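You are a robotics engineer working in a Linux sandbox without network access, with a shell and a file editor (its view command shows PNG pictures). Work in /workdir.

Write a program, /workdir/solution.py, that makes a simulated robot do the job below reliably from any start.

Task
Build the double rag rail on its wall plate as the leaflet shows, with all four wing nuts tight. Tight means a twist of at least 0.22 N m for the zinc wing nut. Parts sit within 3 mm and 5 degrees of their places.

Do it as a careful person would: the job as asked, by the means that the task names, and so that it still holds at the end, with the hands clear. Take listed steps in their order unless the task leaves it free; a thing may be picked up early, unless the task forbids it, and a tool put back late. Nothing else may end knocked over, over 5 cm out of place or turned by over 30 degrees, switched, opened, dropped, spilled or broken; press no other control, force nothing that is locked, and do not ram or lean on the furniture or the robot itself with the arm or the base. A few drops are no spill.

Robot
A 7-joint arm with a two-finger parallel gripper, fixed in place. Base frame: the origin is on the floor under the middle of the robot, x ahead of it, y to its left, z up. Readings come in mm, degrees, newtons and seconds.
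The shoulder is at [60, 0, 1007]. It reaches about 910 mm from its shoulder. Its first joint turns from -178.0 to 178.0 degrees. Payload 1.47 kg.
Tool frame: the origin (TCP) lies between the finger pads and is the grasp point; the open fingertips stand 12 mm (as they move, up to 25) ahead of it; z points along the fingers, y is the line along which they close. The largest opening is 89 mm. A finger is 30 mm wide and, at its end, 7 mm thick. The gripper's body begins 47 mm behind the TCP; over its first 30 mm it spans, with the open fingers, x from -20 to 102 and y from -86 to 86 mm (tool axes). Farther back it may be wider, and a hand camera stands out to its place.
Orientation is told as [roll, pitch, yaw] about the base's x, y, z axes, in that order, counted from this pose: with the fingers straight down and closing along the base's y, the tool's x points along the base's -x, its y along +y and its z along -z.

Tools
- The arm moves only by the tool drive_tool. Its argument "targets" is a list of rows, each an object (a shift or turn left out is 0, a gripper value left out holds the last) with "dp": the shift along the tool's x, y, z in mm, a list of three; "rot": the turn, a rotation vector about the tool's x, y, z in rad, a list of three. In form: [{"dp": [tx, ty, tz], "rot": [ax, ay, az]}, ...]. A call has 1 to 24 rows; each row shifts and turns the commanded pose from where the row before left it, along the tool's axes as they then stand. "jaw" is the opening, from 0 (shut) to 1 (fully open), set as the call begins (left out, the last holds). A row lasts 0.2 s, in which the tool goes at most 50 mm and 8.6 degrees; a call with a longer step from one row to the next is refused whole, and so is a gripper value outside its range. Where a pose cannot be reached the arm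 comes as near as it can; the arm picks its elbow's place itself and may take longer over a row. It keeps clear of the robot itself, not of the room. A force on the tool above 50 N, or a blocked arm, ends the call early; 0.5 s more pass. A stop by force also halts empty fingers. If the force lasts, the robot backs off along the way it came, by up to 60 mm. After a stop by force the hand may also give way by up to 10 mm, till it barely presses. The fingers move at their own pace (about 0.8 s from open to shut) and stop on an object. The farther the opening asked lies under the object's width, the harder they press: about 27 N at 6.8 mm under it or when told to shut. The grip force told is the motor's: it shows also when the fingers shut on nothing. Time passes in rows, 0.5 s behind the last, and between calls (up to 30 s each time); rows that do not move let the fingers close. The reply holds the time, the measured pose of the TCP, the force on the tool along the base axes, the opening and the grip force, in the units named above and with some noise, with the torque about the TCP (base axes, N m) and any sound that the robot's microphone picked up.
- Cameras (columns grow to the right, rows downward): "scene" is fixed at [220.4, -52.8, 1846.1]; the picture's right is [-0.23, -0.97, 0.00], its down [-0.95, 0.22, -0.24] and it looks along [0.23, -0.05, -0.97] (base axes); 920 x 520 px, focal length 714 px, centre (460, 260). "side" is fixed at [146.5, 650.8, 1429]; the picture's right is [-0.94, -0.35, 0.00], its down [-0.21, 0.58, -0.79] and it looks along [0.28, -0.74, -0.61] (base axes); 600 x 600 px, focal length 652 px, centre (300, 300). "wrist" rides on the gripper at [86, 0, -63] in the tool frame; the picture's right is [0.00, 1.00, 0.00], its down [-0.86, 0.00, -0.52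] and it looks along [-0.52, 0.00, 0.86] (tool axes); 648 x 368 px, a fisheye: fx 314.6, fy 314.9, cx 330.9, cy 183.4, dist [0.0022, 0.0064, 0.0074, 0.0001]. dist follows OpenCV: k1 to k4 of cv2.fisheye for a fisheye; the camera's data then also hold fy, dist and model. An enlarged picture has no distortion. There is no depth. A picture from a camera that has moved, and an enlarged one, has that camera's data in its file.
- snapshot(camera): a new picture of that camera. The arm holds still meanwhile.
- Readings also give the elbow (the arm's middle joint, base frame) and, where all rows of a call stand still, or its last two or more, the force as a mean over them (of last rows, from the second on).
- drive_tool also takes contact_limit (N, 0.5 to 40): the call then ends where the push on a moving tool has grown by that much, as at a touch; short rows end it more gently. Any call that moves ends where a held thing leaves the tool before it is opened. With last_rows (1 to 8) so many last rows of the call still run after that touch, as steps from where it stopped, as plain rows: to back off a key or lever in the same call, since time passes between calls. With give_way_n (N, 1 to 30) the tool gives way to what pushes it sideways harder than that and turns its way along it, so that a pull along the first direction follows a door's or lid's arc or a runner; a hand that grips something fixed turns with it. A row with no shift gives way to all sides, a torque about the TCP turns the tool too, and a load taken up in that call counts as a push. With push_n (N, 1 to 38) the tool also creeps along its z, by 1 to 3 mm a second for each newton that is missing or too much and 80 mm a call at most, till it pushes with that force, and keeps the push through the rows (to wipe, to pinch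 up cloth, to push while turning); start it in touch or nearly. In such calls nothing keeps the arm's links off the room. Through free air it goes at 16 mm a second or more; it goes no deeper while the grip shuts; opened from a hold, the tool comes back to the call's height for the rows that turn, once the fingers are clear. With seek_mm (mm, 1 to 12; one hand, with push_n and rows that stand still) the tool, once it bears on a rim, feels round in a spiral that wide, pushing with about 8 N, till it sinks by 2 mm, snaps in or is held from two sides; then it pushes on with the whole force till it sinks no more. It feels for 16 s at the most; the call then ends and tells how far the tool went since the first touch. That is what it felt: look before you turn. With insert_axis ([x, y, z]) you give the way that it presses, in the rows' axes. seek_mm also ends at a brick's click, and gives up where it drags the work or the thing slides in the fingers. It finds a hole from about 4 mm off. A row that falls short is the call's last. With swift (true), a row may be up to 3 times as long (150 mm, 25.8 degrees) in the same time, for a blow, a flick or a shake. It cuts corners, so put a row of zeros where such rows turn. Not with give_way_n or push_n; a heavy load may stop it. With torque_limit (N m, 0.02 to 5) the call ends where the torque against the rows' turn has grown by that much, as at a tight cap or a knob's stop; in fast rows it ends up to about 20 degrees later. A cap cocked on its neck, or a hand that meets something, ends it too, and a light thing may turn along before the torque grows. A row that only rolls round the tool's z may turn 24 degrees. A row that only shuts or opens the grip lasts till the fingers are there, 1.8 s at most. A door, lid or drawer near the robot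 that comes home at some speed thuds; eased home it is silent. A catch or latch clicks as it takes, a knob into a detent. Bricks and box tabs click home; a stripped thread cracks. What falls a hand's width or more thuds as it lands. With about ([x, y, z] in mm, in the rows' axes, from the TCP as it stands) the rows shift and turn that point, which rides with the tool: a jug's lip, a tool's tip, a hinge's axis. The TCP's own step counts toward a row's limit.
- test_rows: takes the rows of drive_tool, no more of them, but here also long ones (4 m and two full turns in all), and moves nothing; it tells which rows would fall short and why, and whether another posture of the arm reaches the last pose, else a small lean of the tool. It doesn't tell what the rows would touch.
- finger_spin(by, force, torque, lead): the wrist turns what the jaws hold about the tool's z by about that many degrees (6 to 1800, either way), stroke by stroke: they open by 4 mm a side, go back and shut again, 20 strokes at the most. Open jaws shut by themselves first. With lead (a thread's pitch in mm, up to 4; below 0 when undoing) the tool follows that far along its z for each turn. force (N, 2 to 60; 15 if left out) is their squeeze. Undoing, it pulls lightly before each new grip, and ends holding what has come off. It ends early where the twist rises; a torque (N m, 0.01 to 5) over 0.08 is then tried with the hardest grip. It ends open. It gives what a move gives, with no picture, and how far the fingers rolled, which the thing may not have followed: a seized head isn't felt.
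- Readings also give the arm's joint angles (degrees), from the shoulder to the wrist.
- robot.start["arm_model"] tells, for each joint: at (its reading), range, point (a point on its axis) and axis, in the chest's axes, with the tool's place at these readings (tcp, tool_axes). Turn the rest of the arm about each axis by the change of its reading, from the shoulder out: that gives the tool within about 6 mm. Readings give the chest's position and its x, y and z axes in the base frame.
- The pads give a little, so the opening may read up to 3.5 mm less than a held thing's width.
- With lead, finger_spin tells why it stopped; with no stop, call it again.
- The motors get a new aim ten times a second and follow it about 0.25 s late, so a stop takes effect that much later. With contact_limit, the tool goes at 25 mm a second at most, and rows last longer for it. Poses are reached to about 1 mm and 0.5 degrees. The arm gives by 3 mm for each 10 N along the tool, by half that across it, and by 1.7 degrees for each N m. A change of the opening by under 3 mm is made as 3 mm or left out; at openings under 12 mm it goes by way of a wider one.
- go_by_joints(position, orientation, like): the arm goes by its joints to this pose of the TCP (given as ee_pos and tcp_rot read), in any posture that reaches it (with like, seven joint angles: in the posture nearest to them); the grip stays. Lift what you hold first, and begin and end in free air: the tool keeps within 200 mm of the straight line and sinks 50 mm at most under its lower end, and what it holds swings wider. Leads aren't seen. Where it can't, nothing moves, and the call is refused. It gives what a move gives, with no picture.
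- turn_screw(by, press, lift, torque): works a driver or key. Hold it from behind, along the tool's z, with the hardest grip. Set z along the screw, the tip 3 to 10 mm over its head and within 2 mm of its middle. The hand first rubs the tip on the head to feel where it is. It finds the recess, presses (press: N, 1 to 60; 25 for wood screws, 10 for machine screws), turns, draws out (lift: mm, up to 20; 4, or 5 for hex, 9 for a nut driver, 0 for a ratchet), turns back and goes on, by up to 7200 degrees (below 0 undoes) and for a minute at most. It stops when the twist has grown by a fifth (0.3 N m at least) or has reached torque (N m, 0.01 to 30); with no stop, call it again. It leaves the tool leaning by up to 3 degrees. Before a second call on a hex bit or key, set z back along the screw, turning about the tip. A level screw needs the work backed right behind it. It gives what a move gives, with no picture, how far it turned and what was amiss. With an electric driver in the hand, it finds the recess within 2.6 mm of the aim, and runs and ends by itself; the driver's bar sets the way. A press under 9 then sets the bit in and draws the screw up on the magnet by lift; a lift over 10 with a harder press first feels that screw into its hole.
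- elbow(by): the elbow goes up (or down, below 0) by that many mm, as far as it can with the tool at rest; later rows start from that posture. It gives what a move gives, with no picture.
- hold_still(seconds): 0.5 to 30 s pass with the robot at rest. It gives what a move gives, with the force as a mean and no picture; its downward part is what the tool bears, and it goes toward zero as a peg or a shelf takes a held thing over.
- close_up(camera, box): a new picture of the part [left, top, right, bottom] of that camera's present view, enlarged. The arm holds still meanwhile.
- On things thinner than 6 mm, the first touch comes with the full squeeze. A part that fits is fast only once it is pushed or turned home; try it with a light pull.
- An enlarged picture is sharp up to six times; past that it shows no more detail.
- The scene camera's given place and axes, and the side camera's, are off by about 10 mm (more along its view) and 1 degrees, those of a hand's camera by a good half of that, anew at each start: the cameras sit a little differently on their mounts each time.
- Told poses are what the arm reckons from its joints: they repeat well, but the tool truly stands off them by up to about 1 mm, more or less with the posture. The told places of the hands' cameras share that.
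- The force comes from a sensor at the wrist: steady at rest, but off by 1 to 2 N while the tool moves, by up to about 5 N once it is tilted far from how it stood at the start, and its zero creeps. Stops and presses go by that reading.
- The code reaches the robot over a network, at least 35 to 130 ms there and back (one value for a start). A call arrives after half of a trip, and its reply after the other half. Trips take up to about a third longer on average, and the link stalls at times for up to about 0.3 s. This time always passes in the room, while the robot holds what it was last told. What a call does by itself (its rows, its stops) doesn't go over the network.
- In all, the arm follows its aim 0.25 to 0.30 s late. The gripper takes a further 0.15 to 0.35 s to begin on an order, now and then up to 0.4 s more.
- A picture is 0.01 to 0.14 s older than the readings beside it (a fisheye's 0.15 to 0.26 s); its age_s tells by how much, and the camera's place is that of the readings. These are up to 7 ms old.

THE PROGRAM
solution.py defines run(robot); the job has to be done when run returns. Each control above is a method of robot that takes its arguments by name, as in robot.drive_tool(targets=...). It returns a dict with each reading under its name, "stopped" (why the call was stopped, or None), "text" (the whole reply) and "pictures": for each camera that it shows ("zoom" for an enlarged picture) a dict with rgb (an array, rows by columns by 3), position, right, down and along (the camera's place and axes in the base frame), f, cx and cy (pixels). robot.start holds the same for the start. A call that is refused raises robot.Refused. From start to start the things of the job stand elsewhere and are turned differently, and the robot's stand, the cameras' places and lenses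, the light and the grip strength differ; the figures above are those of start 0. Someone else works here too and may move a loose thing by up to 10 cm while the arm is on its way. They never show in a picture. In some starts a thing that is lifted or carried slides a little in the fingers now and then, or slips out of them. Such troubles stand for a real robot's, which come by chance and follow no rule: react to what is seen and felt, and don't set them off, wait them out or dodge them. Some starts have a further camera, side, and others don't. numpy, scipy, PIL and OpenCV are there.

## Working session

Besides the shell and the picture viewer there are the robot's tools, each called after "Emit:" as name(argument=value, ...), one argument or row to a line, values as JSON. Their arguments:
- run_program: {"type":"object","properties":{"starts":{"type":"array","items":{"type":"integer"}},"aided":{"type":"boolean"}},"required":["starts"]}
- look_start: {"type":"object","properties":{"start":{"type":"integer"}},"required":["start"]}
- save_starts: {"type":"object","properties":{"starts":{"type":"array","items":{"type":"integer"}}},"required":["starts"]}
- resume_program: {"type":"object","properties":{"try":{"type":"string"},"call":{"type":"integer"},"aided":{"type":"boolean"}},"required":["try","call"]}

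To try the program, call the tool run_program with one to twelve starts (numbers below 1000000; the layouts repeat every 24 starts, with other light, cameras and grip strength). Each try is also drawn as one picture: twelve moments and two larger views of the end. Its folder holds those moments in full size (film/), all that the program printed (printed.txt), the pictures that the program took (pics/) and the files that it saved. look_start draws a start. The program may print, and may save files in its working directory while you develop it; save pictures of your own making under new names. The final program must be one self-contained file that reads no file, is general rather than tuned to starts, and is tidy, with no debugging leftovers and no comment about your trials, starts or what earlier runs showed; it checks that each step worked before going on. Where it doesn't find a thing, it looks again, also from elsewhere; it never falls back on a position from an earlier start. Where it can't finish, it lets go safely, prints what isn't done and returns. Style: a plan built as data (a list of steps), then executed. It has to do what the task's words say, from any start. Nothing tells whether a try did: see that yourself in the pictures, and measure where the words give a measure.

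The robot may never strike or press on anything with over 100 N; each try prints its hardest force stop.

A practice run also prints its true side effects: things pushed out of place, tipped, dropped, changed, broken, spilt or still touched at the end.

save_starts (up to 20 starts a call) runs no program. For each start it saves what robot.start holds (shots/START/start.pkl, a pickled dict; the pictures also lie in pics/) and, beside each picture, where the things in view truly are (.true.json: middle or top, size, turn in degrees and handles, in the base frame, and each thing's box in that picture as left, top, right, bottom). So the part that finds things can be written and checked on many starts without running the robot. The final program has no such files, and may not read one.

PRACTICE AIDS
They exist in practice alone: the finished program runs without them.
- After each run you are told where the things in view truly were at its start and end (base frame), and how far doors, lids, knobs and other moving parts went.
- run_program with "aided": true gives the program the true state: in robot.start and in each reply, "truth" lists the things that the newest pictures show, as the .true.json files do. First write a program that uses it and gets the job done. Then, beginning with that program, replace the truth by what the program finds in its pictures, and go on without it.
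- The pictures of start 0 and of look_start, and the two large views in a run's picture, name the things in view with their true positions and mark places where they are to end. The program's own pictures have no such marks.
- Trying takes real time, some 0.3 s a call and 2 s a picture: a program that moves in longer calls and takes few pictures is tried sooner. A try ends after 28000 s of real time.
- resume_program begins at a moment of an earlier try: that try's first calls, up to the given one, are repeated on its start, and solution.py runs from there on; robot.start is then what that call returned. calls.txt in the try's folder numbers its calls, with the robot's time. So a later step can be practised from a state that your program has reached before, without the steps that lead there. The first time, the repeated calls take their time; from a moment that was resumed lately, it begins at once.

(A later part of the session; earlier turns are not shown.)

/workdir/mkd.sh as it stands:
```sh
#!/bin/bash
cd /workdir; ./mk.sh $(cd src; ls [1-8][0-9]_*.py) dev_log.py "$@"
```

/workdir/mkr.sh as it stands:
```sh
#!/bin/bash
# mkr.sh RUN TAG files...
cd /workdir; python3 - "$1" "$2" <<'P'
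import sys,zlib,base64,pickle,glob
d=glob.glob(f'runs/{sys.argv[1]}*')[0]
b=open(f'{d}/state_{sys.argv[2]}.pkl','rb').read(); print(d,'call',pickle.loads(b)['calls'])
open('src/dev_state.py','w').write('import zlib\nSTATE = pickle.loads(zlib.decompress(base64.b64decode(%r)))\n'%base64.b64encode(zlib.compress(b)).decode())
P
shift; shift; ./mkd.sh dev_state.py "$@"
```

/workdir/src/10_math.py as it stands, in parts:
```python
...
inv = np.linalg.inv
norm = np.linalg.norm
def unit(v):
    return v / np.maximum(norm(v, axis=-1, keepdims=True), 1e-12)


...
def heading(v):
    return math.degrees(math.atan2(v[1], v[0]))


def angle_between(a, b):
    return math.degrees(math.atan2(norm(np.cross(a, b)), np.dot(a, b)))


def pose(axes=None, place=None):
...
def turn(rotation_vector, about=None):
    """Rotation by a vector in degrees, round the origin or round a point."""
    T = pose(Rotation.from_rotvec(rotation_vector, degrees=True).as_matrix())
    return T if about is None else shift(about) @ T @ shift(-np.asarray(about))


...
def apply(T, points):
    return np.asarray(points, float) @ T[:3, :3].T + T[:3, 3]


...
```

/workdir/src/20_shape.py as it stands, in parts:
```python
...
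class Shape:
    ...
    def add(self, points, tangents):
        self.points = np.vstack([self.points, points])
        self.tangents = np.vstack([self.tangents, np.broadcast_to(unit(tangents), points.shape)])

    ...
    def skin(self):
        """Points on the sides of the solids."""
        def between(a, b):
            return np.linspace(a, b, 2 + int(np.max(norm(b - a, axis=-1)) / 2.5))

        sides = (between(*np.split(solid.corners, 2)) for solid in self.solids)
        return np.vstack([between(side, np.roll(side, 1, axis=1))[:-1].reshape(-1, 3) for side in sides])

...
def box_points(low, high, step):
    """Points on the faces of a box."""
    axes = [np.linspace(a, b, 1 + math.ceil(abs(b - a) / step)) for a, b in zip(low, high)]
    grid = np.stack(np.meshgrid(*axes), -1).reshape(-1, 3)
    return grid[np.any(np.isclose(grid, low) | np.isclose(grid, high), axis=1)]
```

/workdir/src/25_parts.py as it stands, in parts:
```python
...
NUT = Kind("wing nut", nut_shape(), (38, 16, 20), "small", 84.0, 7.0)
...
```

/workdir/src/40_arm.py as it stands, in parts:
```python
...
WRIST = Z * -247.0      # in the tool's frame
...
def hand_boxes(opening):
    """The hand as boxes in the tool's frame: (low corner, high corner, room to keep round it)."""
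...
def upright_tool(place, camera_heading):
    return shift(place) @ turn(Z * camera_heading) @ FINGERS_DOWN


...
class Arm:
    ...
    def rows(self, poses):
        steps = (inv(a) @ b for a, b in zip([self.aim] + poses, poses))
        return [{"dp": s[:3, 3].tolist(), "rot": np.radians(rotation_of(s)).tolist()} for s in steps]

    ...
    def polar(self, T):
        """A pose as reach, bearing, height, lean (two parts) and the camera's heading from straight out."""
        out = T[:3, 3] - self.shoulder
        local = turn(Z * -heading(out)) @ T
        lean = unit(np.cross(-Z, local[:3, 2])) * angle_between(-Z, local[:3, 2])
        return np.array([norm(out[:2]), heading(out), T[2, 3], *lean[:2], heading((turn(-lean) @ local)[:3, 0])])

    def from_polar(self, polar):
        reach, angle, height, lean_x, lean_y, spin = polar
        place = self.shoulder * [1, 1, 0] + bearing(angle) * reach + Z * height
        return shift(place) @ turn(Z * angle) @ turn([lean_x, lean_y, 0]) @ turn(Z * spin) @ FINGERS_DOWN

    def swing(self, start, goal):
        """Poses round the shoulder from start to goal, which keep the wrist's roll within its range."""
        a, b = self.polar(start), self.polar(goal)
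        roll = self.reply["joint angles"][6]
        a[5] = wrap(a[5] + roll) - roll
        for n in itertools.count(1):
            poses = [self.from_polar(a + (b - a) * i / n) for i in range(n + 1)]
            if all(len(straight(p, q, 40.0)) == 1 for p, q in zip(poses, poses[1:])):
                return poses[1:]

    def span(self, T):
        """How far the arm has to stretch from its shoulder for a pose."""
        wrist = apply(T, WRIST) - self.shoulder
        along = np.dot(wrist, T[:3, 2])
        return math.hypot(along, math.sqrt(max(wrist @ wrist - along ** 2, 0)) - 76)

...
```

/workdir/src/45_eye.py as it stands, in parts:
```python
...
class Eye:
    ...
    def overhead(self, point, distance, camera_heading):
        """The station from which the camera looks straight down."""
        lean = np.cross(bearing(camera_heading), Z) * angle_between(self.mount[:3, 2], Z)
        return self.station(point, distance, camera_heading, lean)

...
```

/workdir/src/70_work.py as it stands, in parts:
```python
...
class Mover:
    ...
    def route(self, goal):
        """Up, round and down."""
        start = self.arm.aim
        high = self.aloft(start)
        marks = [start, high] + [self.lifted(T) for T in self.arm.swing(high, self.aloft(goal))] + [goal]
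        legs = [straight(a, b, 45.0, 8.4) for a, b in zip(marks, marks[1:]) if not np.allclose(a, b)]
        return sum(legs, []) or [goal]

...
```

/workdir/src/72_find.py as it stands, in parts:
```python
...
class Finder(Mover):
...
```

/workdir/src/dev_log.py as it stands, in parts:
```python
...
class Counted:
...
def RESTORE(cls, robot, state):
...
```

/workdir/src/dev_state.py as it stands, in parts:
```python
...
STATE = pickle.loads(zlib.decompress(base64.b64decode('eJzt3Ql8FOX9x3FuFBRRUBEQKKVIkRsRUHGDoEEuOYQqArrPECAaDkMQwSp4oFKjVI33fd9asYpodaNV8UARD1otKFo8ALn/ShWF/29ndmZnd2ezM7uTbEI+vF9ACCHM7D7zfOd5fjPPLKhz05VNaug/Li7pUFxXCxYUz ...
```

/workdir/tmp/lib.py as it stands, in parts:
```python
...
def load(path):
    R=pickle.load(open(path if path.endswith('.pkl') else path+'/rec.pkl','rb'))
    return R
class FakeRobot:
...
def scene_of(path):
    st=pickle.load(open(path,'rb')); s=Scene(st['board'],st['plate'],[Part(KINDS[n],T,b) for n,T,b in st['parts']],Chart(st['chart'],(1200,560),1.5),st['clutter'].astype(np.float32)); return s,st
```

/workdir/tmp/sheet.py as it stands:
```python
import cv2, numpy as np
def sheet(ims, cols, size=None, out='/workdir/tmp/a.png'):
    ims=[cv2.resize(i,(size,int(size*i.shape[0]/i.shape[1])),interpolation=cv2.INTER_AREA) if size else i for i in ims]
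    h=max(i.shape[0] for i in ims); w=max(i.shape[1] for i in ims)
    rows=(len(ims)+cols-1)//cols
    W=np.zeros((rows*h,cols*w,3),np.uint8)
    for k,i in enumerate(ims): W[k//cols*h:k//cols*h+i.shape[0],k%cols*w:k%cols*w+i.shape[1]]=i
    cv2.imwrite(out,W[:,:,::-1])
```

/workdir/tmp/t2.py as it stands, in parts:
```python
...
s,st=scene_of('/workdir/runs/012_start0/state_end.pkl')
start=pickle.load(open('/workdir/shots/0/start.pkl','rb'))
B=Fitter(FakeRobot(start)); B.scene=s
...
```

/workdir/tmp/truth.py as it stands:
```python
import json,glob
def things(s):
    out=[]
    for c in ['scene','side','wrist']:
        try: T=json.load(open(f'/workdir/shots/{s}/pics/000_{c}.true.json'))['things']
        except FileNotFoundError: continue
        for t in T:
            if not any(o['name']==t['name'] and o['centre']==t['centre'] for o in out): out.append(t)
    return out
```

```bash
cd /workdir; cat src/dev_log.py; sed -n 40,52p runs/021_start10/log.txt | cut -c1-400
```

```text
import pickle, base64, time, traceback
np.set_printoptions(precision=1, suppress=True, linewidth=200)
DEV = dict(n=0, calls=0, t=0, log=open('log.txt', 'w'), pics=True)
class Counted:
    def __init__(self, robot):
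        self._robot, self.start, self.Refused = robot, robot.start, robot.Refused
    def __getattr__(self, name):
        def call(**k):
            DEV['calls'] += 1
            r = getattr(self._robot, name)(**k)
            DEV['t'] = r.get('t', DEV['t'])
            if r.get('stopped') or name in ('finger_spin',) or 'heard' in r['text'] or 'sound' in r['text'] or DEV.get('verbose'):
                SAY('   call', DEV['calls'], name, {a: b for a, b in k.items() if a != 'targets'}, ' | '.join(l for l in r['text'].split('\n') if not l.startswith(('joint', 'elbow', 'chest')))[:900])
            return r
        return call
def SAY(*a):
    print(*a, file=DEV['log'], flush=True)
def six(T):
    return f"{T[:3, 3]} {rotation_of(T)}"
def LOG(tag, name, score, T, views=(), shape=None, old=None, drawn=None):
    DEV['n'] += 1
    extra = '' if old is None else f" moved {T[:3, 3] - old[:3, 3]} {rotation_of(T @ inv(old))}"
    SAY(f"{DEV['n']:3d} c{DEV['calls']} t{DEV['t']:.0f} {tag} {name} {score:.2f} {six(T)}{extra}")
    if views and DEV['pics']:
        ims = []
        for view in views:
            im = np.clip(view.rgb * 1.2, 0, 255).astype(np.uint8).copy()
            p, _ = view.visible_edges(shape, T if drawn is None else drawn)
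            for u in view.pixels(p): cv2.circle(im, (int(u[0] * 16), int(u[1] * 16)), 16, (0, 255, 255), -1, cv2.LINE_AA, 4)
            ims.append(cv2.resize(im, (int(im.shape[1] * 600 / im.shape[0]), 600), interpolation=cv2.INTER_AREA))
        cv2.imwrite(f"L{DEV['n']:03d}_{tag}.jpg", np.hstack(ims)[..., ::-1])
KINDS = {k.name: k for k in KIT}
def CHECKPOINT(B, tag):
    s = B.scene
    state = dict(calls=DEV['calls'], tag=tag, start={k: v for k, v in B.arm.robot.start.items() if k in ('chest position', 'arm_model')},
                 lens={k: (np.zeros((368, 648, 0)) if k == 'rgb' else v) for k, v in B.eye.lens.items()}, told=B.eye.told_mount, mount=B.eye.mount, aim=B.arm.aim,
                 board=s.board, plate=s.plate, parts=[(p.kind.name, p.pose, p.built) for p in s.parts],
                 chart=s.chart.T, clutter=s.clutter.astype(np.float16), held=B.held and B.held.kind.name, grip=B.grip)
    pickle.dump(state, open(f'state_{tag}.pkl', 'wb'))
    SAY('== checkpoint', tag, 'call', DEV['calls'])
def RESTORE(cls, robot, state):
    robot.start = {**robot.start, **state['start'], 'pictures': {'wrist': state['lens']}}
    B = cls(robot)
    B.eye.told_mount, B.eye.mount, B.arm.aim, B.arm.resting = state['told'], state['mount'], state['aim'], False
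    s = B.scene
    s.board, s.plate, s.parts = state['board'], state['plate'], [Part(KINDS[n], T, b) for n, T, b in state['parts']]
    s.chart, s.clutter = Chart(state['chart'], (1200, 560), 1.5), state['clutter'].astype(np.float32)
    B.held, B.grip = state['held'] and Part(KINDS[state['held']], np.eye(4)), state['grip']
    DEV['calls'] = state['calls']
    return B
 36 c226 t292 plate  0.65 [465.4 397.1 748.8] [  0.   -0.1 -42.1] moved [ 0.3 -0.  -0.6] [-0.1 -0.1 -0.1]
 37 c232 t299 entered [-0.1, 0.1, 0.0] 0.00 [  0.8   0.5 -61.4] [-0.2 -0.   0.2]
 38 c233 t304 seated h 0.0 [0.1, -0.1, 1.9] 0.00 [0.5 0.2 0.2] [-0.2 -0.1  0.1]
 39 c238 t308 check spacer block 0.89 [ 0.8 -0.3 -0.2] [ 0.   0.1 -0.1]
##### 2 put on the right spacer block True t 308.4 cpu 36
== checkpoint 2 call 238
 40 c239 t308 grasp open 38 width 26 bite 11.5 polar [596.  26. 778.  -0.  -0.  18.] 0.00 [ 0.   0.  20.8] [180.   0.  -0.]
 41 c244 t314 hover lower saddle 0.84 [593.3 264.7 755.8] [-0.  -0.3 44.7] moved [-0.6 -0.2 -1. ] [0.1 0.1 0.1]
   call 246 drive_tool {'contact_limit': np.float64(4.035240845299304)} t: 318.5 | ee_pos: [594.0, 265.5, 783.2] | tcp_rot: [0.0, 0.3, -135.5] | contact_force: [0.2, -0.1, 1.1] | ft_torque: [0.02, 0.02, -0.01] | gripper_width: 38.0 | grip_force: 0.0 | stopped in row 17: the force on the tool changed by as much as was asked; the commanded pose now lies on the row's line, as far along as the tool go
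   call 247 drive_tool {'contact_limit': np.float64(4.035240845299304)} t: 320.0 | ee_pos: [593.8, 265.2, 783.2] | tcp_rot: [0.0, 0.3, -135.5] | contact_force: [-0.1, 0.3, 0.3] | ft_torque: [-0.05, -0.02, 0.0] | gripper_width: 38.0 | grip_force: 0.0 | stopped in row 5: the force on the tool changed by as much as was asked; the commanded pose now lies on the row's line, as far along as the tool got
 42 c248 t322 !!! put on the left lower saddle: the fingers met something beside the lower saddle 0.00 [0. 0. 0.] [0. 0. 0.]
 43 c257 t325 !!! put on the left lower saddle: no place to look from is in reach 0.00 [0. 0. 0.] [0. 0. 0.]
 44 c266 t328 !!! put on the left lower saddle: no place to look from is in reach 0.00 [0. 0. 0.] [0. 0. 0.]
```

```bash
cd /workdir; cat > tmp/t1.py <<'E'
exec(open('/workdir/tmp/lib.py').read())
for rv in ([56.3,76.2,56.8],[-46.1,-45.9,81.3],[68.9,69.1,69.3],[-79.7,60.1,-81],[-67.7,71.7,-66.2]):
    T=turn(np.array(rv,float)); up=-T[2,:3]   # world up in the nut's frame
    h=NUT.skin@up; h0=h.min()
    tips=np.array([[s*18.6,y,3.3] for s in (-1,1) for y in (-2,2)])
    print(rv,'up',up,'tilt',round(math.degrees(math.acos(up[2])),1),'tip heights',tips@up-h0,'top',h.max()-h0)
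E
python3 tmp/t1.py; sed -n '/^269 /,/^28[0-9] /p' runs/021_start18/log.txt | cut -c1-200 | head -14
```

```text
[56.3, 76.2, 56.8] up [ 0.29 -0.96 -0.01] tilt 90.4 tip heights [ 4.41  0.58 15.29 11.47] top 15.9918872539198
[-46.1, -45.9, 81.3] up [ 0.    0.86 -0.51] tilt 121.0 tip heights [3.17 6.6  3.26 6.69] top 18.40178309987995
[68.9, 69.1, 69.3] up [ 0.   -1.   -0.01] tilt 90.3 tip heights [ 9.92  5.92 10.04  6.04] top 16.054818839304424
[-79.7, 60.1, -81] up [-0.27  0.96 -0.02] tilt 91.2 tip heights [10.93 14.78  0.94  4.79] top 16.07328835056884
[-67.7, 71.7, -66.2] up [0.06 1.   0.02] tilt 88.8 tip heights [ 5.17  9.16  7.35 11.34] top 16.16119374411187
269 c1137 t1621 grasp open 45 width 37 bite 4.0 polar [450.  13. 774.   0.  -0.  88.] 0.00 [-12.5  -0.   16.6] [-56.8  77.  -56. ]
270 c1141 t1633 hover wing nut 0.66 [501.3  90.8 757.5] [  -5.6 -114.3 -111.8] moved [0.4 0.2 0.5] [-0.1 -0.4  0.6]
   call 1144 drive_tool {'jaw': 0.0} t: 1640.6 | ee_pos: [496.9, 103.2, 774.5] | tcp_rot: [-0.2, -0.1, -78.6] | contact_force: [-0.5, 0.0, 0.7] | mean force: [0.13, -0.08, 2.93] | ft_torque: [0.0, -0.
271 c1144 t1641 shut width 0.0 force 16.0 [-0.5, 0.0, 0.7] 0.00 [-13.    1.9  17. ] [-57.1  76.9 -56.6]
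272 c1146 t1644 !!! screw on the far right wing nut: the fingers missed the wing nut 0.00 [0. 0. 0.] [0. 0. 0.]
273 c1170 t1672 plate  0.74 [ 455.6 -192.8  749.8] [  0.1  -0.  -93.2] moved [-1.6  0.2 -0.1] [-0.   0.   0.1]
274 c1178 t1682 examine wing nut 0.48 [488.7  69.6 756.9] [  62.1  -91.3 -102.6]
275 c1179 t1682 grasp open 45 width 37 bite 4.75 polar [425.  10. 774.   0.  -0. 135.] 0.00 [-12.5  -0.   17.1] [-78.7  62.3 -79. ]
276 c1183 t1699 hover wing nut 0.61 [489.   69.5 757.1] [  63.8  -90.8 -105.6] moved [ 0.3 -0.1  0.2] [ 2.7 -1.1 -1. ]
277 c1186 t1706 shut width 37.2 force 21.7 [-0.5, -0.2, 0.8] 0.00 [-12.3  -0.3  16.8] [-81.6  60.5 -79.8]
278 c1190 t1710 held wing nut 0.64 [-12.8   0.   16.4] [-82.   60.6 -81.6] moved [-0.5  0.3 -0.4] [-1.3 -0.2 -1.1]
279 c1191 t1710 berth [447.  12. 777. -71. -19. -75.] 0.00 [502.7  81.3 760.4] [14.8  6.   9.7]
280 c1194 t1720 short  0.00 [497.6  91.7 778.7] [103.3 -63.6  77. ]
```

```bash
cd /workdir; cat tmp/mont.py; python3 tmp/mont.py 021 4 261 263 2>&1 | tail -2; ls runs/021_start4 | grep -E 'L26[0-9]'; ls runs/021_start4/pics | tail -3;  sed -n '/^260 /,/^266 /p' runs/021_start4/log.txt | cut -c1-420; sed -n '/^152 /,/^160 /p' runs/021_start21/log.txt | cut -c1-420
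```

```text
import sys,glob,cv2,numpy as np
d=glob.glob(f'/workdir/runs/{int(sys.argv[1]):03d}_*'+(sys.argv[2] if sys.argv[2]!='-' else ''))[0]
ims=[]
for n in sys.argv[3:]:
    f=glob.glob(f'{d}/L{int(n):03d}_*')[0]; im=cv2.imread(f); cv2.putText(im,f.split('/')[-1][:-4],(5,25),0,0.8,(0,255,255),2); ims.append(im)
W=1800; rows=[]; cur=[]
for im in ims:
    if sum(i.shape[1] for i in cur)+im.shape[1]>W and cur: rows.append(cur); cur=[]
    cur.append(im)
rows.append(cur); W=max(sum(i.shape[1] for i in r) for r in rows)
out=np.vstack([np.pad(np.hstack(r),((0,0),(0,W-sum(i.shape[1] for i in r)),(0,0))) for r in rows])
s=min(1,1500/out.shape[1],1300/out.shape[0]); cv2.imwrite('/workdir/tmp/a.png',cv2.resize(out,None,fx=s,fy=s,interpolation=cv2.INTER_AREA))
      ~~~~~~~~~~~~~~~~~~~~~~~~~~~~~~~~~^^^
IndexError: list index out of range
L261_hover.jpg
L264_plate.jpg
L265_examine.jpg
L267_hover.jpg
L269_held.jpg
998_zoom.png
999_zoom.json
999_zoom.png
260 c1010 t1433 grasp open 49 width 37 bite 5.5 polar [490.  93. 765.   0.  -0.  88.] 0.00 [-11.9  -0.   18.7] [46.1 46.1 81.1]
261 c1014 t1442 hover wing nut 0.46 [ 47.8 489.  747.5] [-90.  -90.7  52.4] moved [-0.5 -0.4  0.9] [ 0.4  1.3 -0.2]
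262 c1017 t1450 shut width 38.0 force 28.3 [-0.2, -0.7, 0.3] 0.00 [-12.3   2.3  17.8] [46.6 48.  80.8]
   call 1019 drive_tool {} t: 1452.8 | ee_pos: [35.1, 487.0, 880.5] | tcp_rot: [-0.3, -0.3, 0.7] | contact_force: [0.0, -0.5, 0.2] | ft_torque: [0.08, 0.04, -0.01] | gripper_width: 0.0 | grip_force: 15.8 | heard: thud | stopped in row 4: the held thing left the tool; the commanded pose is now the measured one
263 c1020 t1454 !!! screw on the far right wing nut: the wing nut slipped out of the fingers 0.00 [0. 0. 0.] [0. 0. 0.]
264 c1044 t1480 plate  0.71 [445.  416.3 748.8] [  0.  -0. -45.] moved [ 0.1  0.2 -0.2] [-0.  0.  0.]
265 c1059 t1491 examine wing nut 0.53 [ 99.6 506.2 757. ] [ -22.1 -103.9   91.7]
266 c1060 t1491 grasp open 45 width 37 bite 4.0 polar [498.  86. 774.   0.  -0. 143.] 0.00 [-12.5  -0.   16.7] [56.1 75.9 57.2]
152 c642 t888 grasp open 49 width 37 bite 5.5 polar [450.  84. 774.   0.  -0.  89.] 0.00 [-11.9  -0.   18.5] [-46.5  45.7 -81.5]
153 c646 t899 hover wing nut 0.54 [121.3 445.3 755.4] [ 88.2 -97.5 -55.6] moved [ 0.4  0.  -0.3] [ 0.4 -0.7  0.7]
154 c649 t906 shut width 38.1 force 27.1 [-0.3, -0.3, 0.0] 0.00 [-11.5   0.4  18.7] [-46.2  45.3 -82.6]
155 c653 t910 held wing nut 0.49 [-9.9  0.1 17.5] [-47.4  48.  -81.4] moved [ 1.6 -0.3 -1.2] [ 1.   2.6 -0.1]
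156 c654 t910 berth [450.  84. 778. -29.  -0. -91.] 0.00 [110.2 447.1 757.5] [72.2 64.5 64.5]
   call 655 drive_tool {} t: 912.1 | ee_pos: [109.8, 446.5, 883.2] | tcp_rot: [2.8, -4.4, -39.5] | contact_force: [-0.5, -0.5, -0.2] | ft_torque: [0.07, -0.07, 0.0] | gripper_width: 26.4 | grip_force: 1.2 | heard: thud | stopped in row 5: the held thing left the tool; the commanded pose is now the measured one
157 c655 t912 !!! screw on the far left wing nut: the arm did not get through: stopped in row 5: the held thing left the tool; the commanded pose is now the measured one 0.00 [0. 0. 0.] [0. 0. 0.]
158 c680 t940 plate  0.76 [389.6 401.  749.5] [  0.1  -0.1 -48.8] moved [-0.2  0.  -0.1] [-0.1  0.  -0.1]
159 c688 t950 examine wing nut 0.52 [175.1 412.8 755.7] [  -2.1 -156.3  -89. ]
160 c689 t950 grasp open 49 width 37 bite 7.0 polar [382.   6. 776.   0.  -0. 117.] 0.00 [-12.5   0.   18.8] [-68.4  69.5 -68.7]
```

```bash
cd /workdir; cat > tmp/t1.py <<'E'
exec(open('/workdir/tmp/lib.py').read())
st0=pickle.load(open('/workdir/shots/10/start.pkl','rb'))
M=Finder(FakeRobot(st0)); M.scene,st=scene_of('/workdir/runs/021_start10/state_2.pkl'); M.eye.mount=st['mount']
A=M.arm
A.aim=A.pose=upright_tool(np.array([593.8,265.2,880]),44.5); A.reply=dict(A.reply); A.reply['joint angles']=[26,0,0,0,0,0,-18]
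print(A.polar(A.aim), A.span(A.aim))
board=M.scene.board; away=heading(board[:3,1]); print(board)
for off in [(0, 0, 0), (-40, -45, 0), (40, 40, 0)]:
  for x in (-345,-115,115,345):
    p=apply(board,np.add([x,10,0],off))
    for h in (450,):
        T=M.eye.overhead(p,h,away); r=M.route(T)
        print(off,x,h,A.polar(T),round(A.span(T)),'route span',round(max(map(A.span,r))),round(min(map(A.span,r))),len(r))
E
python3 tmp/t1.py; sed -n 246,262p runs/021_start10/calls.txt
```

```text
[595.87  26.41 880.    -0.    -0.    18.09] 533.5171101249942
[[  0.7    0.71   0.   400.22]
 [ -0.71   0.7   -0.   369.04]
 [ -0.     0.     1.   749.  ]
 [  0.     0.     0.     1.  ]]
(0, 0, 0) -345 450 [ 598.3    82.64 1122.23  -19.16  -24.65  -37.87] 525 route span 530 519 16
(0, 0, 0) -115 450 [ 491.86   60.97 1122.21   -8.71  -29.98  -16.21] 420 route span 519 420 12
(0, 0, 0) 115 450 [ 481.33   33.66 1122.2     6.01  -30.64   11.11] 409 route span 507 409 7
(0, 0, 0) 345 450 [ 572.05   10.42 1122.19   17.61  -25.78   34.34] 499 route span 524 499 8
(-40, -45, 0) -345 450 [ 590.31   88.39 1122.23  -21.54  -22.6   -43.62] 527 route span 531 520 18
(-40, -45, 0) -115 450 [ 462.62   67.3  1122.22  -11.96  -28.84  -22.53] 404 route span 518 404 13
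(-40, -45, 0) 115 450 [ 430.56   37.73 1122.2     3.82  -30.98    7.04] 374 route span 504 374 8
(-40, -45, 0) 345 450 [ 512.38   11.28 1122.19   17.23  -26.04   33.49] 452 route span 516 452 8
(40, 40, 0) -345 450 [ 607.92   77.34 1122.23  -16.81  -26.31  -32.57] 526 route span 530 519 15
(40, 40, 0) -115 450 [ 521.47   55.52 1122.21   -5.82  -30.67  -10.75] 439 route span 518 439 10
(40, 40, 0) 115 450 [ 529.23   30.24 1122.2     7.83  -30.22   14.53] 446 route span 514 446 7
(40, 40, 0) 345 450 [ 627.73    9.47 1122.19   18.04  -25.48   35.3 ] 546 route span 546 529 8
246 318.5 s drive_tool
247 320.0 s drive_tool
248 321.8 s drive_tool
249 322.9 s hold_still
250 323.9 s drive_tool
251 325.2 s drive_tool
252 325.3 s test_rows
253 325.4 s test_rows
254 325.4 s test_rows
255 325.5 s test_rows
256 325.5 s test_rows
257 325.6 s test_rows
258 326.7 s hold_still
259 327.4 s drive_tool
260 328.2 s drive_tool
261 328.3 s test_rows
262 328.3 s test_rows
```

```bash
cd /workdir; cat > src/e12.py <<'E'
def run(robot):
    B = RESTORE(Fitter, Counted(robot), STATE)
    A = B.arm
    A.aim = A.pose
    print(A.reply['joint angles'], A.reply['elbow'], A.polar(A.pose))
    board = B.scene.board; away = heading(board[:3, 1])
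    p = apply(board, [-345, 10, 0])
    T = B.eye.overhead(p, 450, away)
    r = B.route(T)
    print(len(r), robot.test_rows(targets=A.rows(r))['text'])
    for q in r[::3]: print(A.polar(q))
E
./mkr.sh 021_start10 2 e12.py
```

```text
runs/021_start10 call 238
```

Emit:
resume_program(
  try="021_start10",
  call=251,
)

```text
start 10: the program ran to its end; ended at 325 s after 1 calls; force stops 0; side effects: none; picture: runs/026_start10/film.png
truly, at the start (base frame, mm): wall plate middle [465.0, 396.0, 791.0], turned 138.0 degrees; spacer block middle [167.0, 630.0, 759.0], turned -141.0 degrees; lower saddle middle [287.0, 683.0, 756.0], turned 13.0 degrees; upper clamp middle [146.0, 487.0, 756.0], turned -35.0 degrees; steel strap middle [113.0, 555.0, 760.0], turned -45.0 degrees; rail bar middle [269.0, 251.0, 751.0], turned 134.0 degrees; spacer block middle [740.0, 142.0, 753.0], turned 166.0 degrees; lower saddle middle [593.0, 264.0, 756.0], turned -45.0 degrees; upper clamp middle [606.0, 214.0, 756.0], turned 136.0 degrees; steel strap middle [584.0, 79.0, 760.0], turned -45.0 degrees; rail bar middle [321.0, 290.0, 760.0], turned -45.0 degrees; zinc wing nut middle [357.0, 343.0, 757.0], turned -17.0 degrees; zinc wing nut middle [50.0, 566.0, 748.0], turned -147.0 degrees; zinc wing nut middle [404.0, 304.0, 757.0], turned -7.0 degrees; zinc wing nut middle [500.0, 51.0, 750.0], turned 132.0 degrees
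truly, at the end (base frame, mm): wall plate middle [466.0, 396.0, 791.0], turned 138.0 degrees; spacer block middle [384.0, 471.0, 780.0], turned 138.0 degrees; lower saddle middle [287.0, 683.0, 756.0], turned 13.0 degrees; upper clamp middle [146.0, 487.0, 756.0], turned -35.0 degrees; steel strap middle [113.0, 555.0, 760.0], turned -45.0 degrees; rail bar middle [269.0, 251.0, 751.0], turned 134.0 degrees; spacer block middle [548.0, 323.0, 780.0], turned -42.0 degrees; lower saddle middle [593.0, 264.0, 756.0], turned -45.0 degrees; upper clamp middle [606.0, 214.0, 756.0], turned 136.0 degrees; steel strap middle [584.0, 79.0, 760.0], turned -45.0 degrees; rail bar middle [321.0, 290.0, 760.0], turned -45.0 degrees; zinc wing nut middle [357.0, 343.0, 757.0], turned -17.0 degrees; zinc wing nut middle [50.0, 566.0, 748.0], turned -147.0 degrees; zinc wing nut middle [404.0, 304.0, 757.0], turned -7.0 degrees; zinc wing nut middle [500.0, 51.0, 750.0], turned 132.0 degrees; rail board middle [399.0, 367.0, 749.0], turned -45.0 degrees
[162.4, -44.8, -120.4, 91.3, -41.0, 67.7, 6.3] [289.1, -24.9, 1196.0] [594.9  26.5 876.4   0.   -0.4  18. ]
16 would fall short: row 8, 9, 10, 11, 12, 13 (row 8: joint 1 at its end (1 is at the shoulder); short by 41.0 mm and 2.0 degrees; another posture of the arm reaches the last pose)
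[595.1  30.  891.8  -1.2  -1.9  14.5]
[595.7  40.5 937.9  -4.8  -6.5   4. ]
[596.4  51.1 983.9  -8.4 -11.   -6.4]
[ 597.    61.6 1030.   -12.   -15.6  -16.9]
[ 597.7   72.1 1076.1  -15.6  -20.1  -27.4]
[ 598.3   82.6 1122.2  -19.2  -24.6  -37.9]
```

```bash
cd /workdir; cat > tmp/t1.py <<'E'
exec(open('/workdir/tmp/lib.py').read())
st0=pickle.load(open('/workdir/shots/0/start.pkl','rb'))
M=Finder(FakeRobot(st0)); A=M.arm
def ik(T):
    W=apply(T,WRIST)-A.shoulder; z=T[:3,2]; C=W
    for _ in range(30):
        d=norm(C); side=unit(np.cross(Z,C)); up=np.cross(unit(C),side)
        a=np.clip((d*d+297.7**2-351**2)/(2*d),-297.7,297.7); E=unit(C)*a+up*math.sqrt(297.7**2-a*a)
        f=unit(C-E); u=unit(f-z*(f@z)); C=0.5*C+0.5*(W-76*u)
    under=np.cross(side,f)
    return dict(j5=round(math.degrees(math.atan2(z@side,z@under))),j6=round(angle_between(f,z)),Cz=round(C[2]+1007),d=round(d),span=round(A.span(T)),under=round(z@under,2),chord=round(z@np.cross(side,unit(W)),2))
print(ik(A.pose),st0['joint angles'])
for p in ([439,-48,779,-36,-65,-28],[439,12,777,-53,-53,-48],[444,22,778,-66,-34,-64],[443,20,778,-64,-37,-60],[453,14,777,-71,19,-104],[450,86,777,-76,3,-92],[447,83,777,-71,-19,-73],[479,91,766,-59,-9,-81],[467,31,777,13,-43,17],[594,29,778,1,-30,1],[491,61,1122,-8,-30,-16],[220,28,769,1,12,-28],[684,-41,775,0,0,72],[700,0,775,0,-30,0],[300,0,777,-72,0,-90],[600,0,777,-72,0,-90],[600,0,777,-50,-50,-45],[600,0,777,0,-72,0],[400,0,777,0,-45,0],[300,0,777,0,-30,0],[300,0,777,0,-60,0]):
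    print(p,ik(A.from_polar(p)))
E
python3 tmp/t1.py
```

```text
{'j5': 0, 'j6': 89, 'Cz': 1294, 'd': 435, 'span': 435, 'under': np.float64(1.0), 'chord': np.float64(0.81)} [-70.7, -14.8, 0.2, 119.1, 0.0, 75.7, 109.6]
[439, -48, 779, -36, -65, -28] {'j5': -126, 'j6': 65, 'Cz': 917, 'd': 272, 'span': 248, 'under': np.float64(-0.53), 'chord': np.float64(-0.1)}
[439, 12, 777, -53, -53, -48] {'j5': -102, 'j6': 70, 'Cz': 910, 'd': 314, 'span': 288, 'under': np.float64(-0.19), 'chord': np.float64(0.09)}
[444, 22, 778, -66, -34, -64] {'j5': -81, 'j6': 77, 'Cz': 910, 'd': 373, 'span': 352, 'under': np.float64(0.16), 'chord': np.float64(0.27)}
[443, 20, 778, -64, -37, -60] {'j5': -83, 'j6': 75, 'Cz': 912, 'd': 362, 'span': 340, 'under': np.float64(0.11), 'chord': np.float64(0.25)}
[453, 14, 777, -71, 19, -104] {'j5': -49, 'j6': 105, 'Cz': 907, 'd': 528, 'span': 521, 'under': np.float64(0.63), 'chord': np.float64(0.44)}
[450, 86, 777, -76, 3, -92] {'j5': -57, 'j6': 98, 'Cz': 898, 'd': 486, 'span': 476, 'under': np.float64(0.54), 'chord': np.float64(0.38)}
[447, 83, 777, -71, -19, -73] {'j5': -69, 'j6': 84, 'Cz': 910, 'd': 417, 'span': 401, 'under': np.float64(0.36), 'chord': np.float64(0.35)}
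[479, 91, 766, -59, -9, -81] {'j5': -60, 'j6': 76, 'Cz': 941, 'd': 444, 'span': 432, 'under': np.float64(0.49), 'chord': np.float64(0.54)}
[467, 31, 777, 13, -43, 17] {'j5': 128, 'j6': 14, 'Cz': 993, 'd': 325, 'span': 265, 'under': np.float64(-0.14), 'chord': np.float64(0.56)}
[594, 29, 778, 1, -30, 1] {'j5': 6, 'j6': 7, 'Cz': 954, 'd': 408, 'span': 408, 'under': np.float64(0.13), 'chord': np.float64(0.85)}
[491, 61, 1122, -8, -30, -16] {'j5': -11, 'j6': 60, 'Cz': 1297, 'd': 420, 'span': 419, 'under': np.float64(0.85), 'chord': np.float64(0.96)}
[220, 28, 769, 1, 12, -28] {'j5': 1, 'j6': 50, 'Cz': 1026, 'd': 198, 'span': 198, 'under': np.float64(0.76), 'chord': np.float64(0.98)}
[684, -41, 775, 0, 0, 72] {'j5': 0, 'j6': 73, 'Cz': 1022, 'd': 608, 'span': 608, 'under': np.float64(0.96), 'chord': np.float64(1.0)}
[700, 0, 775, 0, -30, 0] {'j5': 0, 'j6': 20, 'Cz': 951, 'd': 514, 'span': 514, 'under': np.float64(0.34), 'chord': np.float64(0.85)}
[300, 0, 777, -72, 0, -90] {'j5': -49, 'j6': 89, 'Cz': 921, 'd': 357, 'span': 344, 'under': np.float64(0.66), 'chord': np.float64(0.51)}
[600, 0, 777, -72, 0, -90] {'j5': -63, 'j6': 98, 'Cz': 898, 'd': 593, 'span': 589, 'under': np.float64(0.45), 'chord': np.float64(0.38)}
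[600, 0, 777, -50, -50, -45] {'j5': -102, 'j6': 57, 'Cz': 916, 'd': 443, 'span': 423, 'under': np.float64(-0.18), 'chord': np.float64(0.17)}
[600, 0, 777, 0, -72, 0] {'j5': -180, 'j6': 40, 'Cz': 926, 'd': 397, 'span': 397, 'under': np.float64(-0.65), 'chord': np.float64(-0.08)}
[400, 0, 777, 0, -45, 0] {'j5': -180, 'j6': 10, 'Cz': 1005, 'd': 279, 'span': 203, 'under': np.float64(-0.18), 'chord': np.float64(0.52)}
[300, 0, 777, 0, -30, 0] {'j5': 0, 'j6': 1, 'Cz': 978, 'd': 198, 'span': 123, 'under': np.float64(0.02), 'chord': np.float64(0.82)}
[300, 0, 777, 0, -60, 0] {'j5': -180, 'j6': 44, 'Cz': 966, 'd': 131, 'span': 131, 'under': np.float64(-0.69), 'chord': np.float64(-0.36)}
```

```bash
cd /workdir; ls runs | tr '\n' ' '; grep -B4 -A1 -E ' short  [1-9]' runs/020*/log.txt runs/021*/log.txt | sed 's/; the commanded.*//; s/  */ /g' | cut -c1-330 | head -50
```

```text
003_start0 004_start0 005_start0 006_start0 007_start10 007_start3 008_start24 008_start25 008_start26 008_start28 008_start29 008_start30 008_start31 008_start35 008_start39 008_start41 008_start42 008_start45 009_start0 010_start0 011_start0 012_start0 013_start0 014_start0 015_start0 016_start0 017_start0 018_start0 019_start0 020_start0 021_start10 021_start18 021_start2 021_start21 021_start4 021_start7 022_start10 023_start10 024_start10 025_start0 026_start10 runs/020_start0/log.txt- 22 c703 t903 berth [451. 22. 778. -74. 2. -87.] 0.00 [482.1 156. 761. ] [23.7 4.4 20. ]
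runs/020_start0/log.txt- call 705 drive_tool {'contact_limit': 4.0} t: 908.1 | ee_pos: [476.6, 171.8, 791.9] | tcp_rot: [15.6, 73.7, 126.9] | contact_force: [-0.8, 0.9, -0.5] | ft_torque: [-0.04, -0.05, 0.06] | gripper_width: 37.5 | grip_force: 26.1 | stopped in row 3: the force on the tool changed by as much as was asked
runs/020_start0/log.txt- call 706 drive_tool {'contact_limit': 4.0} t: 910.7 | ee_pos: [476.9, 171.6, 778.9] | tcp_rot: [15.6, 73.8, 126.8] | contact_force: [-0.3, 0.8, -0.3] | ft_torque: [-0.02, -0.02, 0.0] | gripper_width: 37.5 | grip_force: 26.1 | stopped in row 9: the force on the tool changed by as much as was asked
runs/020_start0/log.txt- call 707 drive_tool {'contact_limit': 4.0} t: 911.8 | ee_pos: [477.1, 171.6, 778.9] | tcp_rot: [15.5, 73.8, 126.8] | contact_force: [-0.4, 0.2, 0.3] | ft_torque: [0.06, 0.01, 0.04] | gripper_width: 37.5 | grip_force: 25.9 | stopped in row 2: the force on the tool changed by as much as was asked
runs/020_start0/log.txt: 23 c707 t912 short 1.17 [477.1 171.6 778.9] [ 99.2 -63. 71.3]
runs/020_start0/log.txt- 24 c717 t923 examine wing nut 0.48 [481.2 160.1 758.6] [-0.1 0.3 20. ]
--
runs/020_start0/log.txt-156 c1166 t1613 berth [ 452. -49. 785. -19. 0. -104.] 0.00 [ 355.4 -339.5 757. ] [-88.3 -20.4 20.4]
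runs/020_start0/log.txt- call 1168 drive_tool {'contact_limit': 4.0} t: 1617.7 | ee_pos: [356.4, -343.6, 792.1] | tcp_rot: [-4.7, 18.7, 25.8] | contact_force: [0.1, 0.2, -0.1] | ft_torque: [-0.03, 0.0, 0.01] | gripper_width: 9.5 | grip_force: 27.4 | stopped in row 6: the force on the tool changed by as much as was asked
runs/020_start0/log.txt- call 1169 drive_tool {'contact_limit': 4.0} t: 1619.3 | ee_pos: [355.1, -343.3, 791.1] | tcp_rot: [-4.7, 18.7, 25.8] | contact_force: [-0.2, 0.5, 0.8] | ft_torque: [-0.03, -0.03, 0.02] | gripper_width: 9.5 | grip_force: 27.2 | stopped in row 5: the force on the tool changed by as much as was asked
runs/020_start0/log.txt- call 1170 drive_tool {'contact_limit': 4.0} t: 1620.8 | ee_pos: [355.2, -343.3, 790.9] | tcp_rot: [-4.6, 18.5, 25.9] | contact_force: [-0.2, 0.7, 0.4] | ft_torque: [-0.04, -0.01, 0.03] | gripper_width: 9.5 | grip_force: 27.2 | stopped in row 4: the force on the tool changed by as much as was asked
runs/020_start0/log.txt:157 c1170 t1621 short 5.93 [ 355.2 -343.3 790.9] [ 37.5 -158.2 12.3]
runs/020_start0/log.txt-158 c1195 t1649 plate 0.75 [ 509.2 -120.1 749.4] [ 0. -0. -90.1] moved [-0.1 0.3 0.1] [ 0. -0. 0.]
--
runs/020_start0/log.txt-163 c1216 t1687 held wing nut 0.64 [-11.9 0.3 16.1] [-81.9 62.3 -83.4] moved [ 0.5 0.2 -0. ] [-0.4 0.5 -1.8]
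runs/020_start0/log.txt-164 c1217 t1687 berth [444. 22. 776. -63. -38. -61.] 0.00 [481.7 157.1 760.4] [13.3 9.4 34.5]
runs/020_start0/log.txt- call 1220 drive_tool {'contact_limit': 4.0} t: 1696.4 | ee_pos: [474.0, 162.6, 787.7] | tcp_rot: [-7.7, 73.2, 134.2] | contact_force: [-0.3, 0.4, -0.5] | ft_torque: [-0.04, -0.06, -0.01] | gripper_width: 37.2 | grip_force: 26.7 | stopped in row 4: the force on the tool changed by as much as was asked
runs/020_start0/log.txt- call 1221 drive_tool {'contact_limit': 4.0} t: 1697.4 | ee_pos: [474.0, 162.7, 788.0] | tcp_rot: [-8.3, 73.4, 133.6] | contact_force: [-0.3, 0.6, -0.5] | ft_torque: [-0.05, -0.06, -0.04] | gripper_width: 37.2 | grip_force: 26.8 | stopped in row 2: the force on the tool changed by as much as was asked
runs/020_start0/log.txt:165 c1221 t1697 short 11.64 [474. 162.7 788. ] [121.7 -44.5 92.3]
runs/020_start0/log.txt-166 c1231 t1708 examine wing nut 0.46 [482.6 154.6 758.6] [ -0.1 -0.4 -151.2]
--
runs/021_start18/log.txt-168 c789 t1052 held wing nut 0.25 [ 8.8 -12.6 28.6] [-68.2 -67.1 64.8] moved [ 4.5 -9.7 3.4] [10.4 -0.2 -4.1]
runs/021_start18/log.txt-169 c790 t1052 berth [456. 11. 782. -1. 8. 91.] 0.00 [501.1 89.4 757. ] [89.7 9. 9. ]
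runs/021_start18/log.txt- call 792 drive_tool {'contact_limit': np.float64(4.663928004647808)} t: 1056.0 | ee_pos: [507.1, 86.9, 787.4] | tcp_rot: [-7.3, -1.1, -78.0] | contact_force: [0.3, -1.0, 1.0] | ft_torque: [0.13, -0.04, -0.01] | gripper_width: 12.8 | grip_force: 21.6 | stopped in row 7: the force on the tool changed by a
runs/021_start18/log.txt- call 793 drive_tool {'contact_limit': np.float64(4.663928004647808)} t: 1057.3 | ee_pos: [507.1, 87.0, 787.4] | tcp_rot: [-7.4, -1.1, -78.0] | contact_force: [0.0, -1.1, 0.7] | ft_torque: [0.14, -0.04, -0.01] | gripper_width: 12.8 | grip_force: 21.3 | stopped in row 4: the force on the tool changed by a
runs/021_start18/log.txt:170 c793 t1057 short 5.75 [507.1 87. 787.4] [-110.8 -136.6 9.9]
runs/021_start18/log.txt-171 c803 t1070 examine wing nut 0.54 [494.1 82.1 755.6] [113.4 -47.7 -26.9]
--
runs/021_start2/log.txt-194 c810 t1159 held wing nut 0.57 [-14.1 -0. 16.8] [55.6 77. 56.5] moved [-0.5 0.7 0.3] [-0.2 -0.5 0.1]
runs/021_start2/log.txt-195 c824 t1159 berth [439. -48. 779. -36. -65. -28.] 0.00 [ 354.3 -340.4 760.4] [ 6.5 -23.5 173.5]
runs/021_start2/log.txt- call 826 drive_tool {'contact_limit': np.float64(8.80966367582267)} t: 1168.0 | ee_pos: [354.1, -329.5, 796.2] | tcp_rot: [2.0, 74.5, 105.6] | contact_force: [2.9, -0.5, -0.3] | ft_torque: [-0.01, 0.12, -0.37] | gripper_width: 37.2 | grip_force: 25.8 | the wrist leant on something, up to 53 N | hardest p
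runs/021_start2/log.txt- call 827 drive_tool {'contact_limit': np.float64(8.80966367582267)} t: 1169.2 | ee_pos: [354.7, -329.4, 797.7] | tcp_rot: [0.1, 74.8, 103.9] | contact_force: [2.9, -0.6, -0.5] | ft_torque: [-0.03, 0.11, -0.37] | gripper_width: 37.2 | grip_force: 26.2 | the wrist leant on something, up to 53 N | hardest p
runs/021_start2/log.txt:196 c827 t1169 short 19.17 [ 354.7 -329.4 797.7] [ 91.7 -71.9 70.1]
runs/021_start2/log.txt-197 c838 t1182 examine wing nut 0.52 [ 357.7 -342.7 758.7] [ 1.7 0.3 172.6]
--
runs/021_start21/log.txt-163 c700 t974 held wing nut 0.65 [-12.4 0.2 18.3] [-68.1 69.7 -72.7] moved [ 0. -0.8 -0.2] [-1.2 -1.8 -2.8]
runs/021_start21/log.txt-164 c701 t974 berth [439. 12. 777. -53. -53. -48.] 0.00 [502.7 80.6 760.4] [14.6 8. 54.9]
runs/021_start21/log.txt- call 704 drive_tool {'contact_limit': np.float64(8.834401806793554)} t: 983.8 | ee_pos: [490.2, 86.6, 783.4] | tcp_rot: [-9.7, 74.7, 136.4] | contact_force: [1.8, -1.8, 0.8] | ft_torque: [-0.1, -0.05, 0.04] | gripper_width: 38.1 | grip_force: 27.6 | stopped in row 5: the force on the tool changed by as 
runs/021_start21/log.txt- call 705 drive_tool {'contact_limit': np.float64(8.834401806793554)} t: 984.7 | ee_pos: [490.3, 86.5, 783.7] | tcp_rot: [-10.2, 74.7, 135.9] | contact_force: [0.3, 0.0, 0.2] | ft_torque: [-0.04, -0.01, -0.04] | gripper_width: 38.1 | grip_force: 27.0 | stopped in row 1: the force on the tool changed by a
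runs/021_start21/log.txt:165 c705 t985 short 6.67 [490.3 86.5 783.7] [123.4 -40.4 96. ]
runs/021_start21/log.txt-166 c715 t995 examine wing nut 0.42 [498.8 79.8 758.6] [ 0.3 -0. -121. ]
--
runs/021_start21/log.txt-264 c1045 t1549 held wing nut 0.66 [-13. 0. 17.2] [56.2 77.1 57.1] moved [-0.3 0. 0.3] [-0.2 -0.1 -0.4]
runs/021_start21/log.txt-265 c1046 t1549 berth [454. 14. 778. 70. 23. 109.] 0.00 [493.2 121.6 760.4] [-14.6 -6.7 15. ]
runs/021_start21/log.txt- call 1049 drive_tool {'contact_limit': np.float64(8.802544344232986)} t: 1559.0 | ee_pos: [500.2, 111.0, 785.6] | tcp_rot: [3.0, 72.9, -54.7] | contact_force: [-1.9, 0.8, 2.8] | ft_torque: [-0.13, -0.23, -0.18] | gripper_width: 37.2 | grip_force: 27.5 | stopped in row 7: the force on the tool changed by
runs/021_start21/log.txt- call 1050 drive_tool {'contact_limit': np.float64(8.802544344232986)} t: 1560.3 | ee_pos: [500.3, 110.5, 787.0] | tcp_rot: [2.8, 73.7, -55.0] | contact_force: [-2.3, 0.8, 2.9] | ft_torque: [-0.14, -0.2, -0.17] | gripper_width: 37.2 | grip_force: 27.8 | stopped in row 4: the force on the tool changed by 
runs/021_start21/log.txt:266 c1050 t1560 short 9.40 [500.3 110.5 787. ] [-52.5 -96.4 -40.4]
runs/021_start21/log.txt-267 c1060 t1573 examine wing nut 0.57 [492.9 121.7 758.6] [-0.1 0.1 10.5]
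--
runs/021_start4/log.txt-212 c864 t1203 held wing nut 0.39 [-8.6 -5.5 24.5] [-86.3 17.3 20.5] moved [-0.4 -6.1 -2.5] [3.7 6.7 4.2]
```

```bash
cd /workdir; cat > src/e12.py <<'E'
def FK(model, q):
    T = np.eye(4); pts = []
    for p, a, at, v in zip(model['point'], model['axis'], model['at'], q):
        pts.append(apply(T, p)); T = T @ turn(np.array(a) * (v - at), np.array(p, float))
    return np.array(pts + [apply(T, model['tcp'])]) + [0, 0, 1006.9]
def run(robot):
    B = RESTORE(Fitter, Counted(robot), STATE)
    A = B.arm
    print(A.reply['joint angles'], A.reply['elbow'], A.polar(A.pose))
    print(FK(STATE['start']['arm_model'], A.reply['joint angles']))
    for c in ('scene', 'side'):
        try: robot.snapshot(camera=c)
        except Exception as e: print(e)
E
./mkr.sh 021_start21 12 e12.py
```

```text
runs/021_start21 call 483
```

Emit:
resume_program(
  try="021_start21",
  call=1049,
)

```text
start 21: the program ran to its end; ended at 1559 s after 2 calls; force stops 0; side effects: rr board is still touched; rr nut2 is still touched; picture: runs/027_start21/film.png
truly, at the start (base frame, mm): wall plate middle [389.0, 401.0, 791.0], turned 131.0 degrees; spacer block middle [121.0, 350.0, 758.0], turned 30.0 degrees; lower saddle middle [188.0, 532.0, 756.0], turned -153.0 degrees; upper clamp middle [214.0, 641.0, 756.0], turned -13.0 degrees; steel strap middle [84.0, 498.0, 760.0], turned -45.0 degrees; rail bar middle [334.0, 274.0, 760.0], turned -45.0 degrees; spacer block middle [706.0, 119.0, 759.0], turned 176.0 degrees; lower saddle middle [565.0, 208.0, 756.0], turned -45.0 degrees; upper clamp middle [609.0, 164.0, 756.0], turned -45.0 degrees; steel strap middle [557.0, 23.0, 760.0], turned -45.0 degrees; rail bar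 middle [293.0, 233.0, 760.0], turned -45.0 degrees; zinc wing nut middle [173.0, 378.0, 757.0], turned -122.0 degrees; zinc wing nut middle [276.0, 572.0, 757.0], turned 104.0 degrees; zinc wing nut middle [584.0, 295.0, 757.0], turned -60.0 degrees; zinc wing nut middle [446.0, 32.0, 757.0], turned -147.0 degrees; rail board middle [371.0, 311.0, 749.0], turned -45.0 degrees
truly, at the end (base frame, mm): wall plate middle [389.0, 401.0, 791.0], turned 131.0 degrees; spacer block middle [463.0, 318.0, 780.0], turned -49.0 degrees; lower saddle middle [317.0, 483.0, 797.0], turned 131.0 degrees; upper clamp middle [317.0, 484.0, 812.0], turned -49.0 degrees; steel strap middle [318.0, 484.0, 822.0], turned -49.0 degrees; rail bar middle [405.0, 414.0, 805.0], turned -49.0 degrees; spacer block middle [317.0, 484.0, 780.0], turned 131.0 degrees; lower saddle middle [463.0, 318.0, 797.0], turned -49.0 degrees; upper clamp middle [463.0, 318.0, 812.0], turned -49.0 degrees; steel strap middle [463.0, 318.0, 822.0], turned -49.0 degrees; rail bar middle [376.0, 387.0, 805.0], turned -49.0 degrees; zinc wing nut middle [285.0, 455.0, 834.0], turned 88.0 degrees; zinc wing nut middle [429.0, 289.0, 834.0], turned 68.0 degrees; zinc wing nut middle [494.0, 122.0, 768.0], turned 15.0 degrees; zinc wing nut middle [349.0, 512.0, 834.0], turned 81.0 degrees; rail board middle [371.0, 311.0, 749.0], turned -45.0 degrees
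[5.1, 54.3, -19.7, 89.1, 56.9, 108.0, -159.5] [327.0, 6.0, 1138.1] [454.   14.2 785.4  69.4  22.5 108.9]
[[  60.     0.  1006.9]
 [  60.     0.  1006.9]
 [ 297.    21.1 1177.9]
 [ 327.3    6.1 1137.7]
 [ 591.2  -85.8  925.2]
 [ 591.2  -85.8  925.2]
 [ 576.5  -10.1  829. ]
 [ 500.5  111.1  785. ]]
```

```bash
cd /workdir; ls runs/027_start21/pics runs/027_start21/film | head -30; cat > tmp/t1.py <<'E'
exec(open('/workdir/tmp/lib.py').read())
T=pose(Rotation.from_euler('xyz',[3.0,72.9,-54.7],degrees=True).as_matrix()@np.diag([-1.,1,-1]),[500.2,111.0,785.6]); print(T)
for lo,hi,room in hand_boxes(37):
    p=apply(T,box_points(lo,hi,4)); print(lo,hi,(p[:,2].min()-749).round(1))
F=np.array([-1.9,0.8,2.8]); t=np.array([-0.13,-0.23,-0.18])*1000
print(T[:3,:3].T@F, T[:3,:3].T@t)
s,st=scene_of('/workdir/runs/021_start21/state_12.pkl'); print(apply(inv(s.board),T[:3,3]), apply(inv(s.board)@T,[0,0,-150]))
E
python3 tmp/t1.py
```

```text
runs/027_start21/film:
00_0s.png
01_55s.png
02_105s.png
03_171s.png
04_273s.png
05_419s.png
06_576s.png
07_751s.png
08_924s.png
09_1138s.png
10_1400s.png
11_1559s.png

runs/027_start21/pics:
1116_scene.json
1116_scene.png
1117_side.json
1117_side.png
[[ -0.17   0.84  -0.51 500.2 ]
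 [  0.24   0.54   0.81 111.  ]
 [  0.96   0.02  -0.29 785.6 ]
 [  0.     0.     0.     1.  ]]
(-15, 18.5, -15.844298545767131) (15, 25.5, 24.15570145423287) 15.5
(-8, 25.5, -16.84429854576713) (8, 32.5, 16.355701454232868) 24.5
(-14, 20.5, -47) (14, 35.5, -16.84429854576713) 28.5
(-10, 35.5, -47) (10, 46.5, -21.84429854576713) 34.0
(-10, 46.5, -77) (10, 70.42175693993727, -31.84429854576713) 37.1
(-15, -25.5, -15.844298545767131) (15, -18.5, 24.15570145423287) 14.8
(-8, -32.5, -16.84429854576713) (8, -25.5, 16.355701454232868) 23.7
(-14, -35.5, -47) (14, -20.5, -16.84429854576713) 27.6
(-10, -46.5, -47) (10, -35.5, -21.84429854576713) 32.7
(-10, -70.42175693993727, -77) (10, -46.5, -31.84429854576713) 35.3
(-24, -52, -77) (24, 52, -46) 26.4
(66, -22, -85) (102, 22, -47) 113.1
(-38, -55, -150) (70, 55, -77) 22.0
(-50, -50, -290) (50, 50, -150) 32.1
[ 3.19 -1.13  0.79] [-205.15 -235.82  -67.12]
[232.29 -50.54  36.61] [372.14 -82.18  80.66]
```

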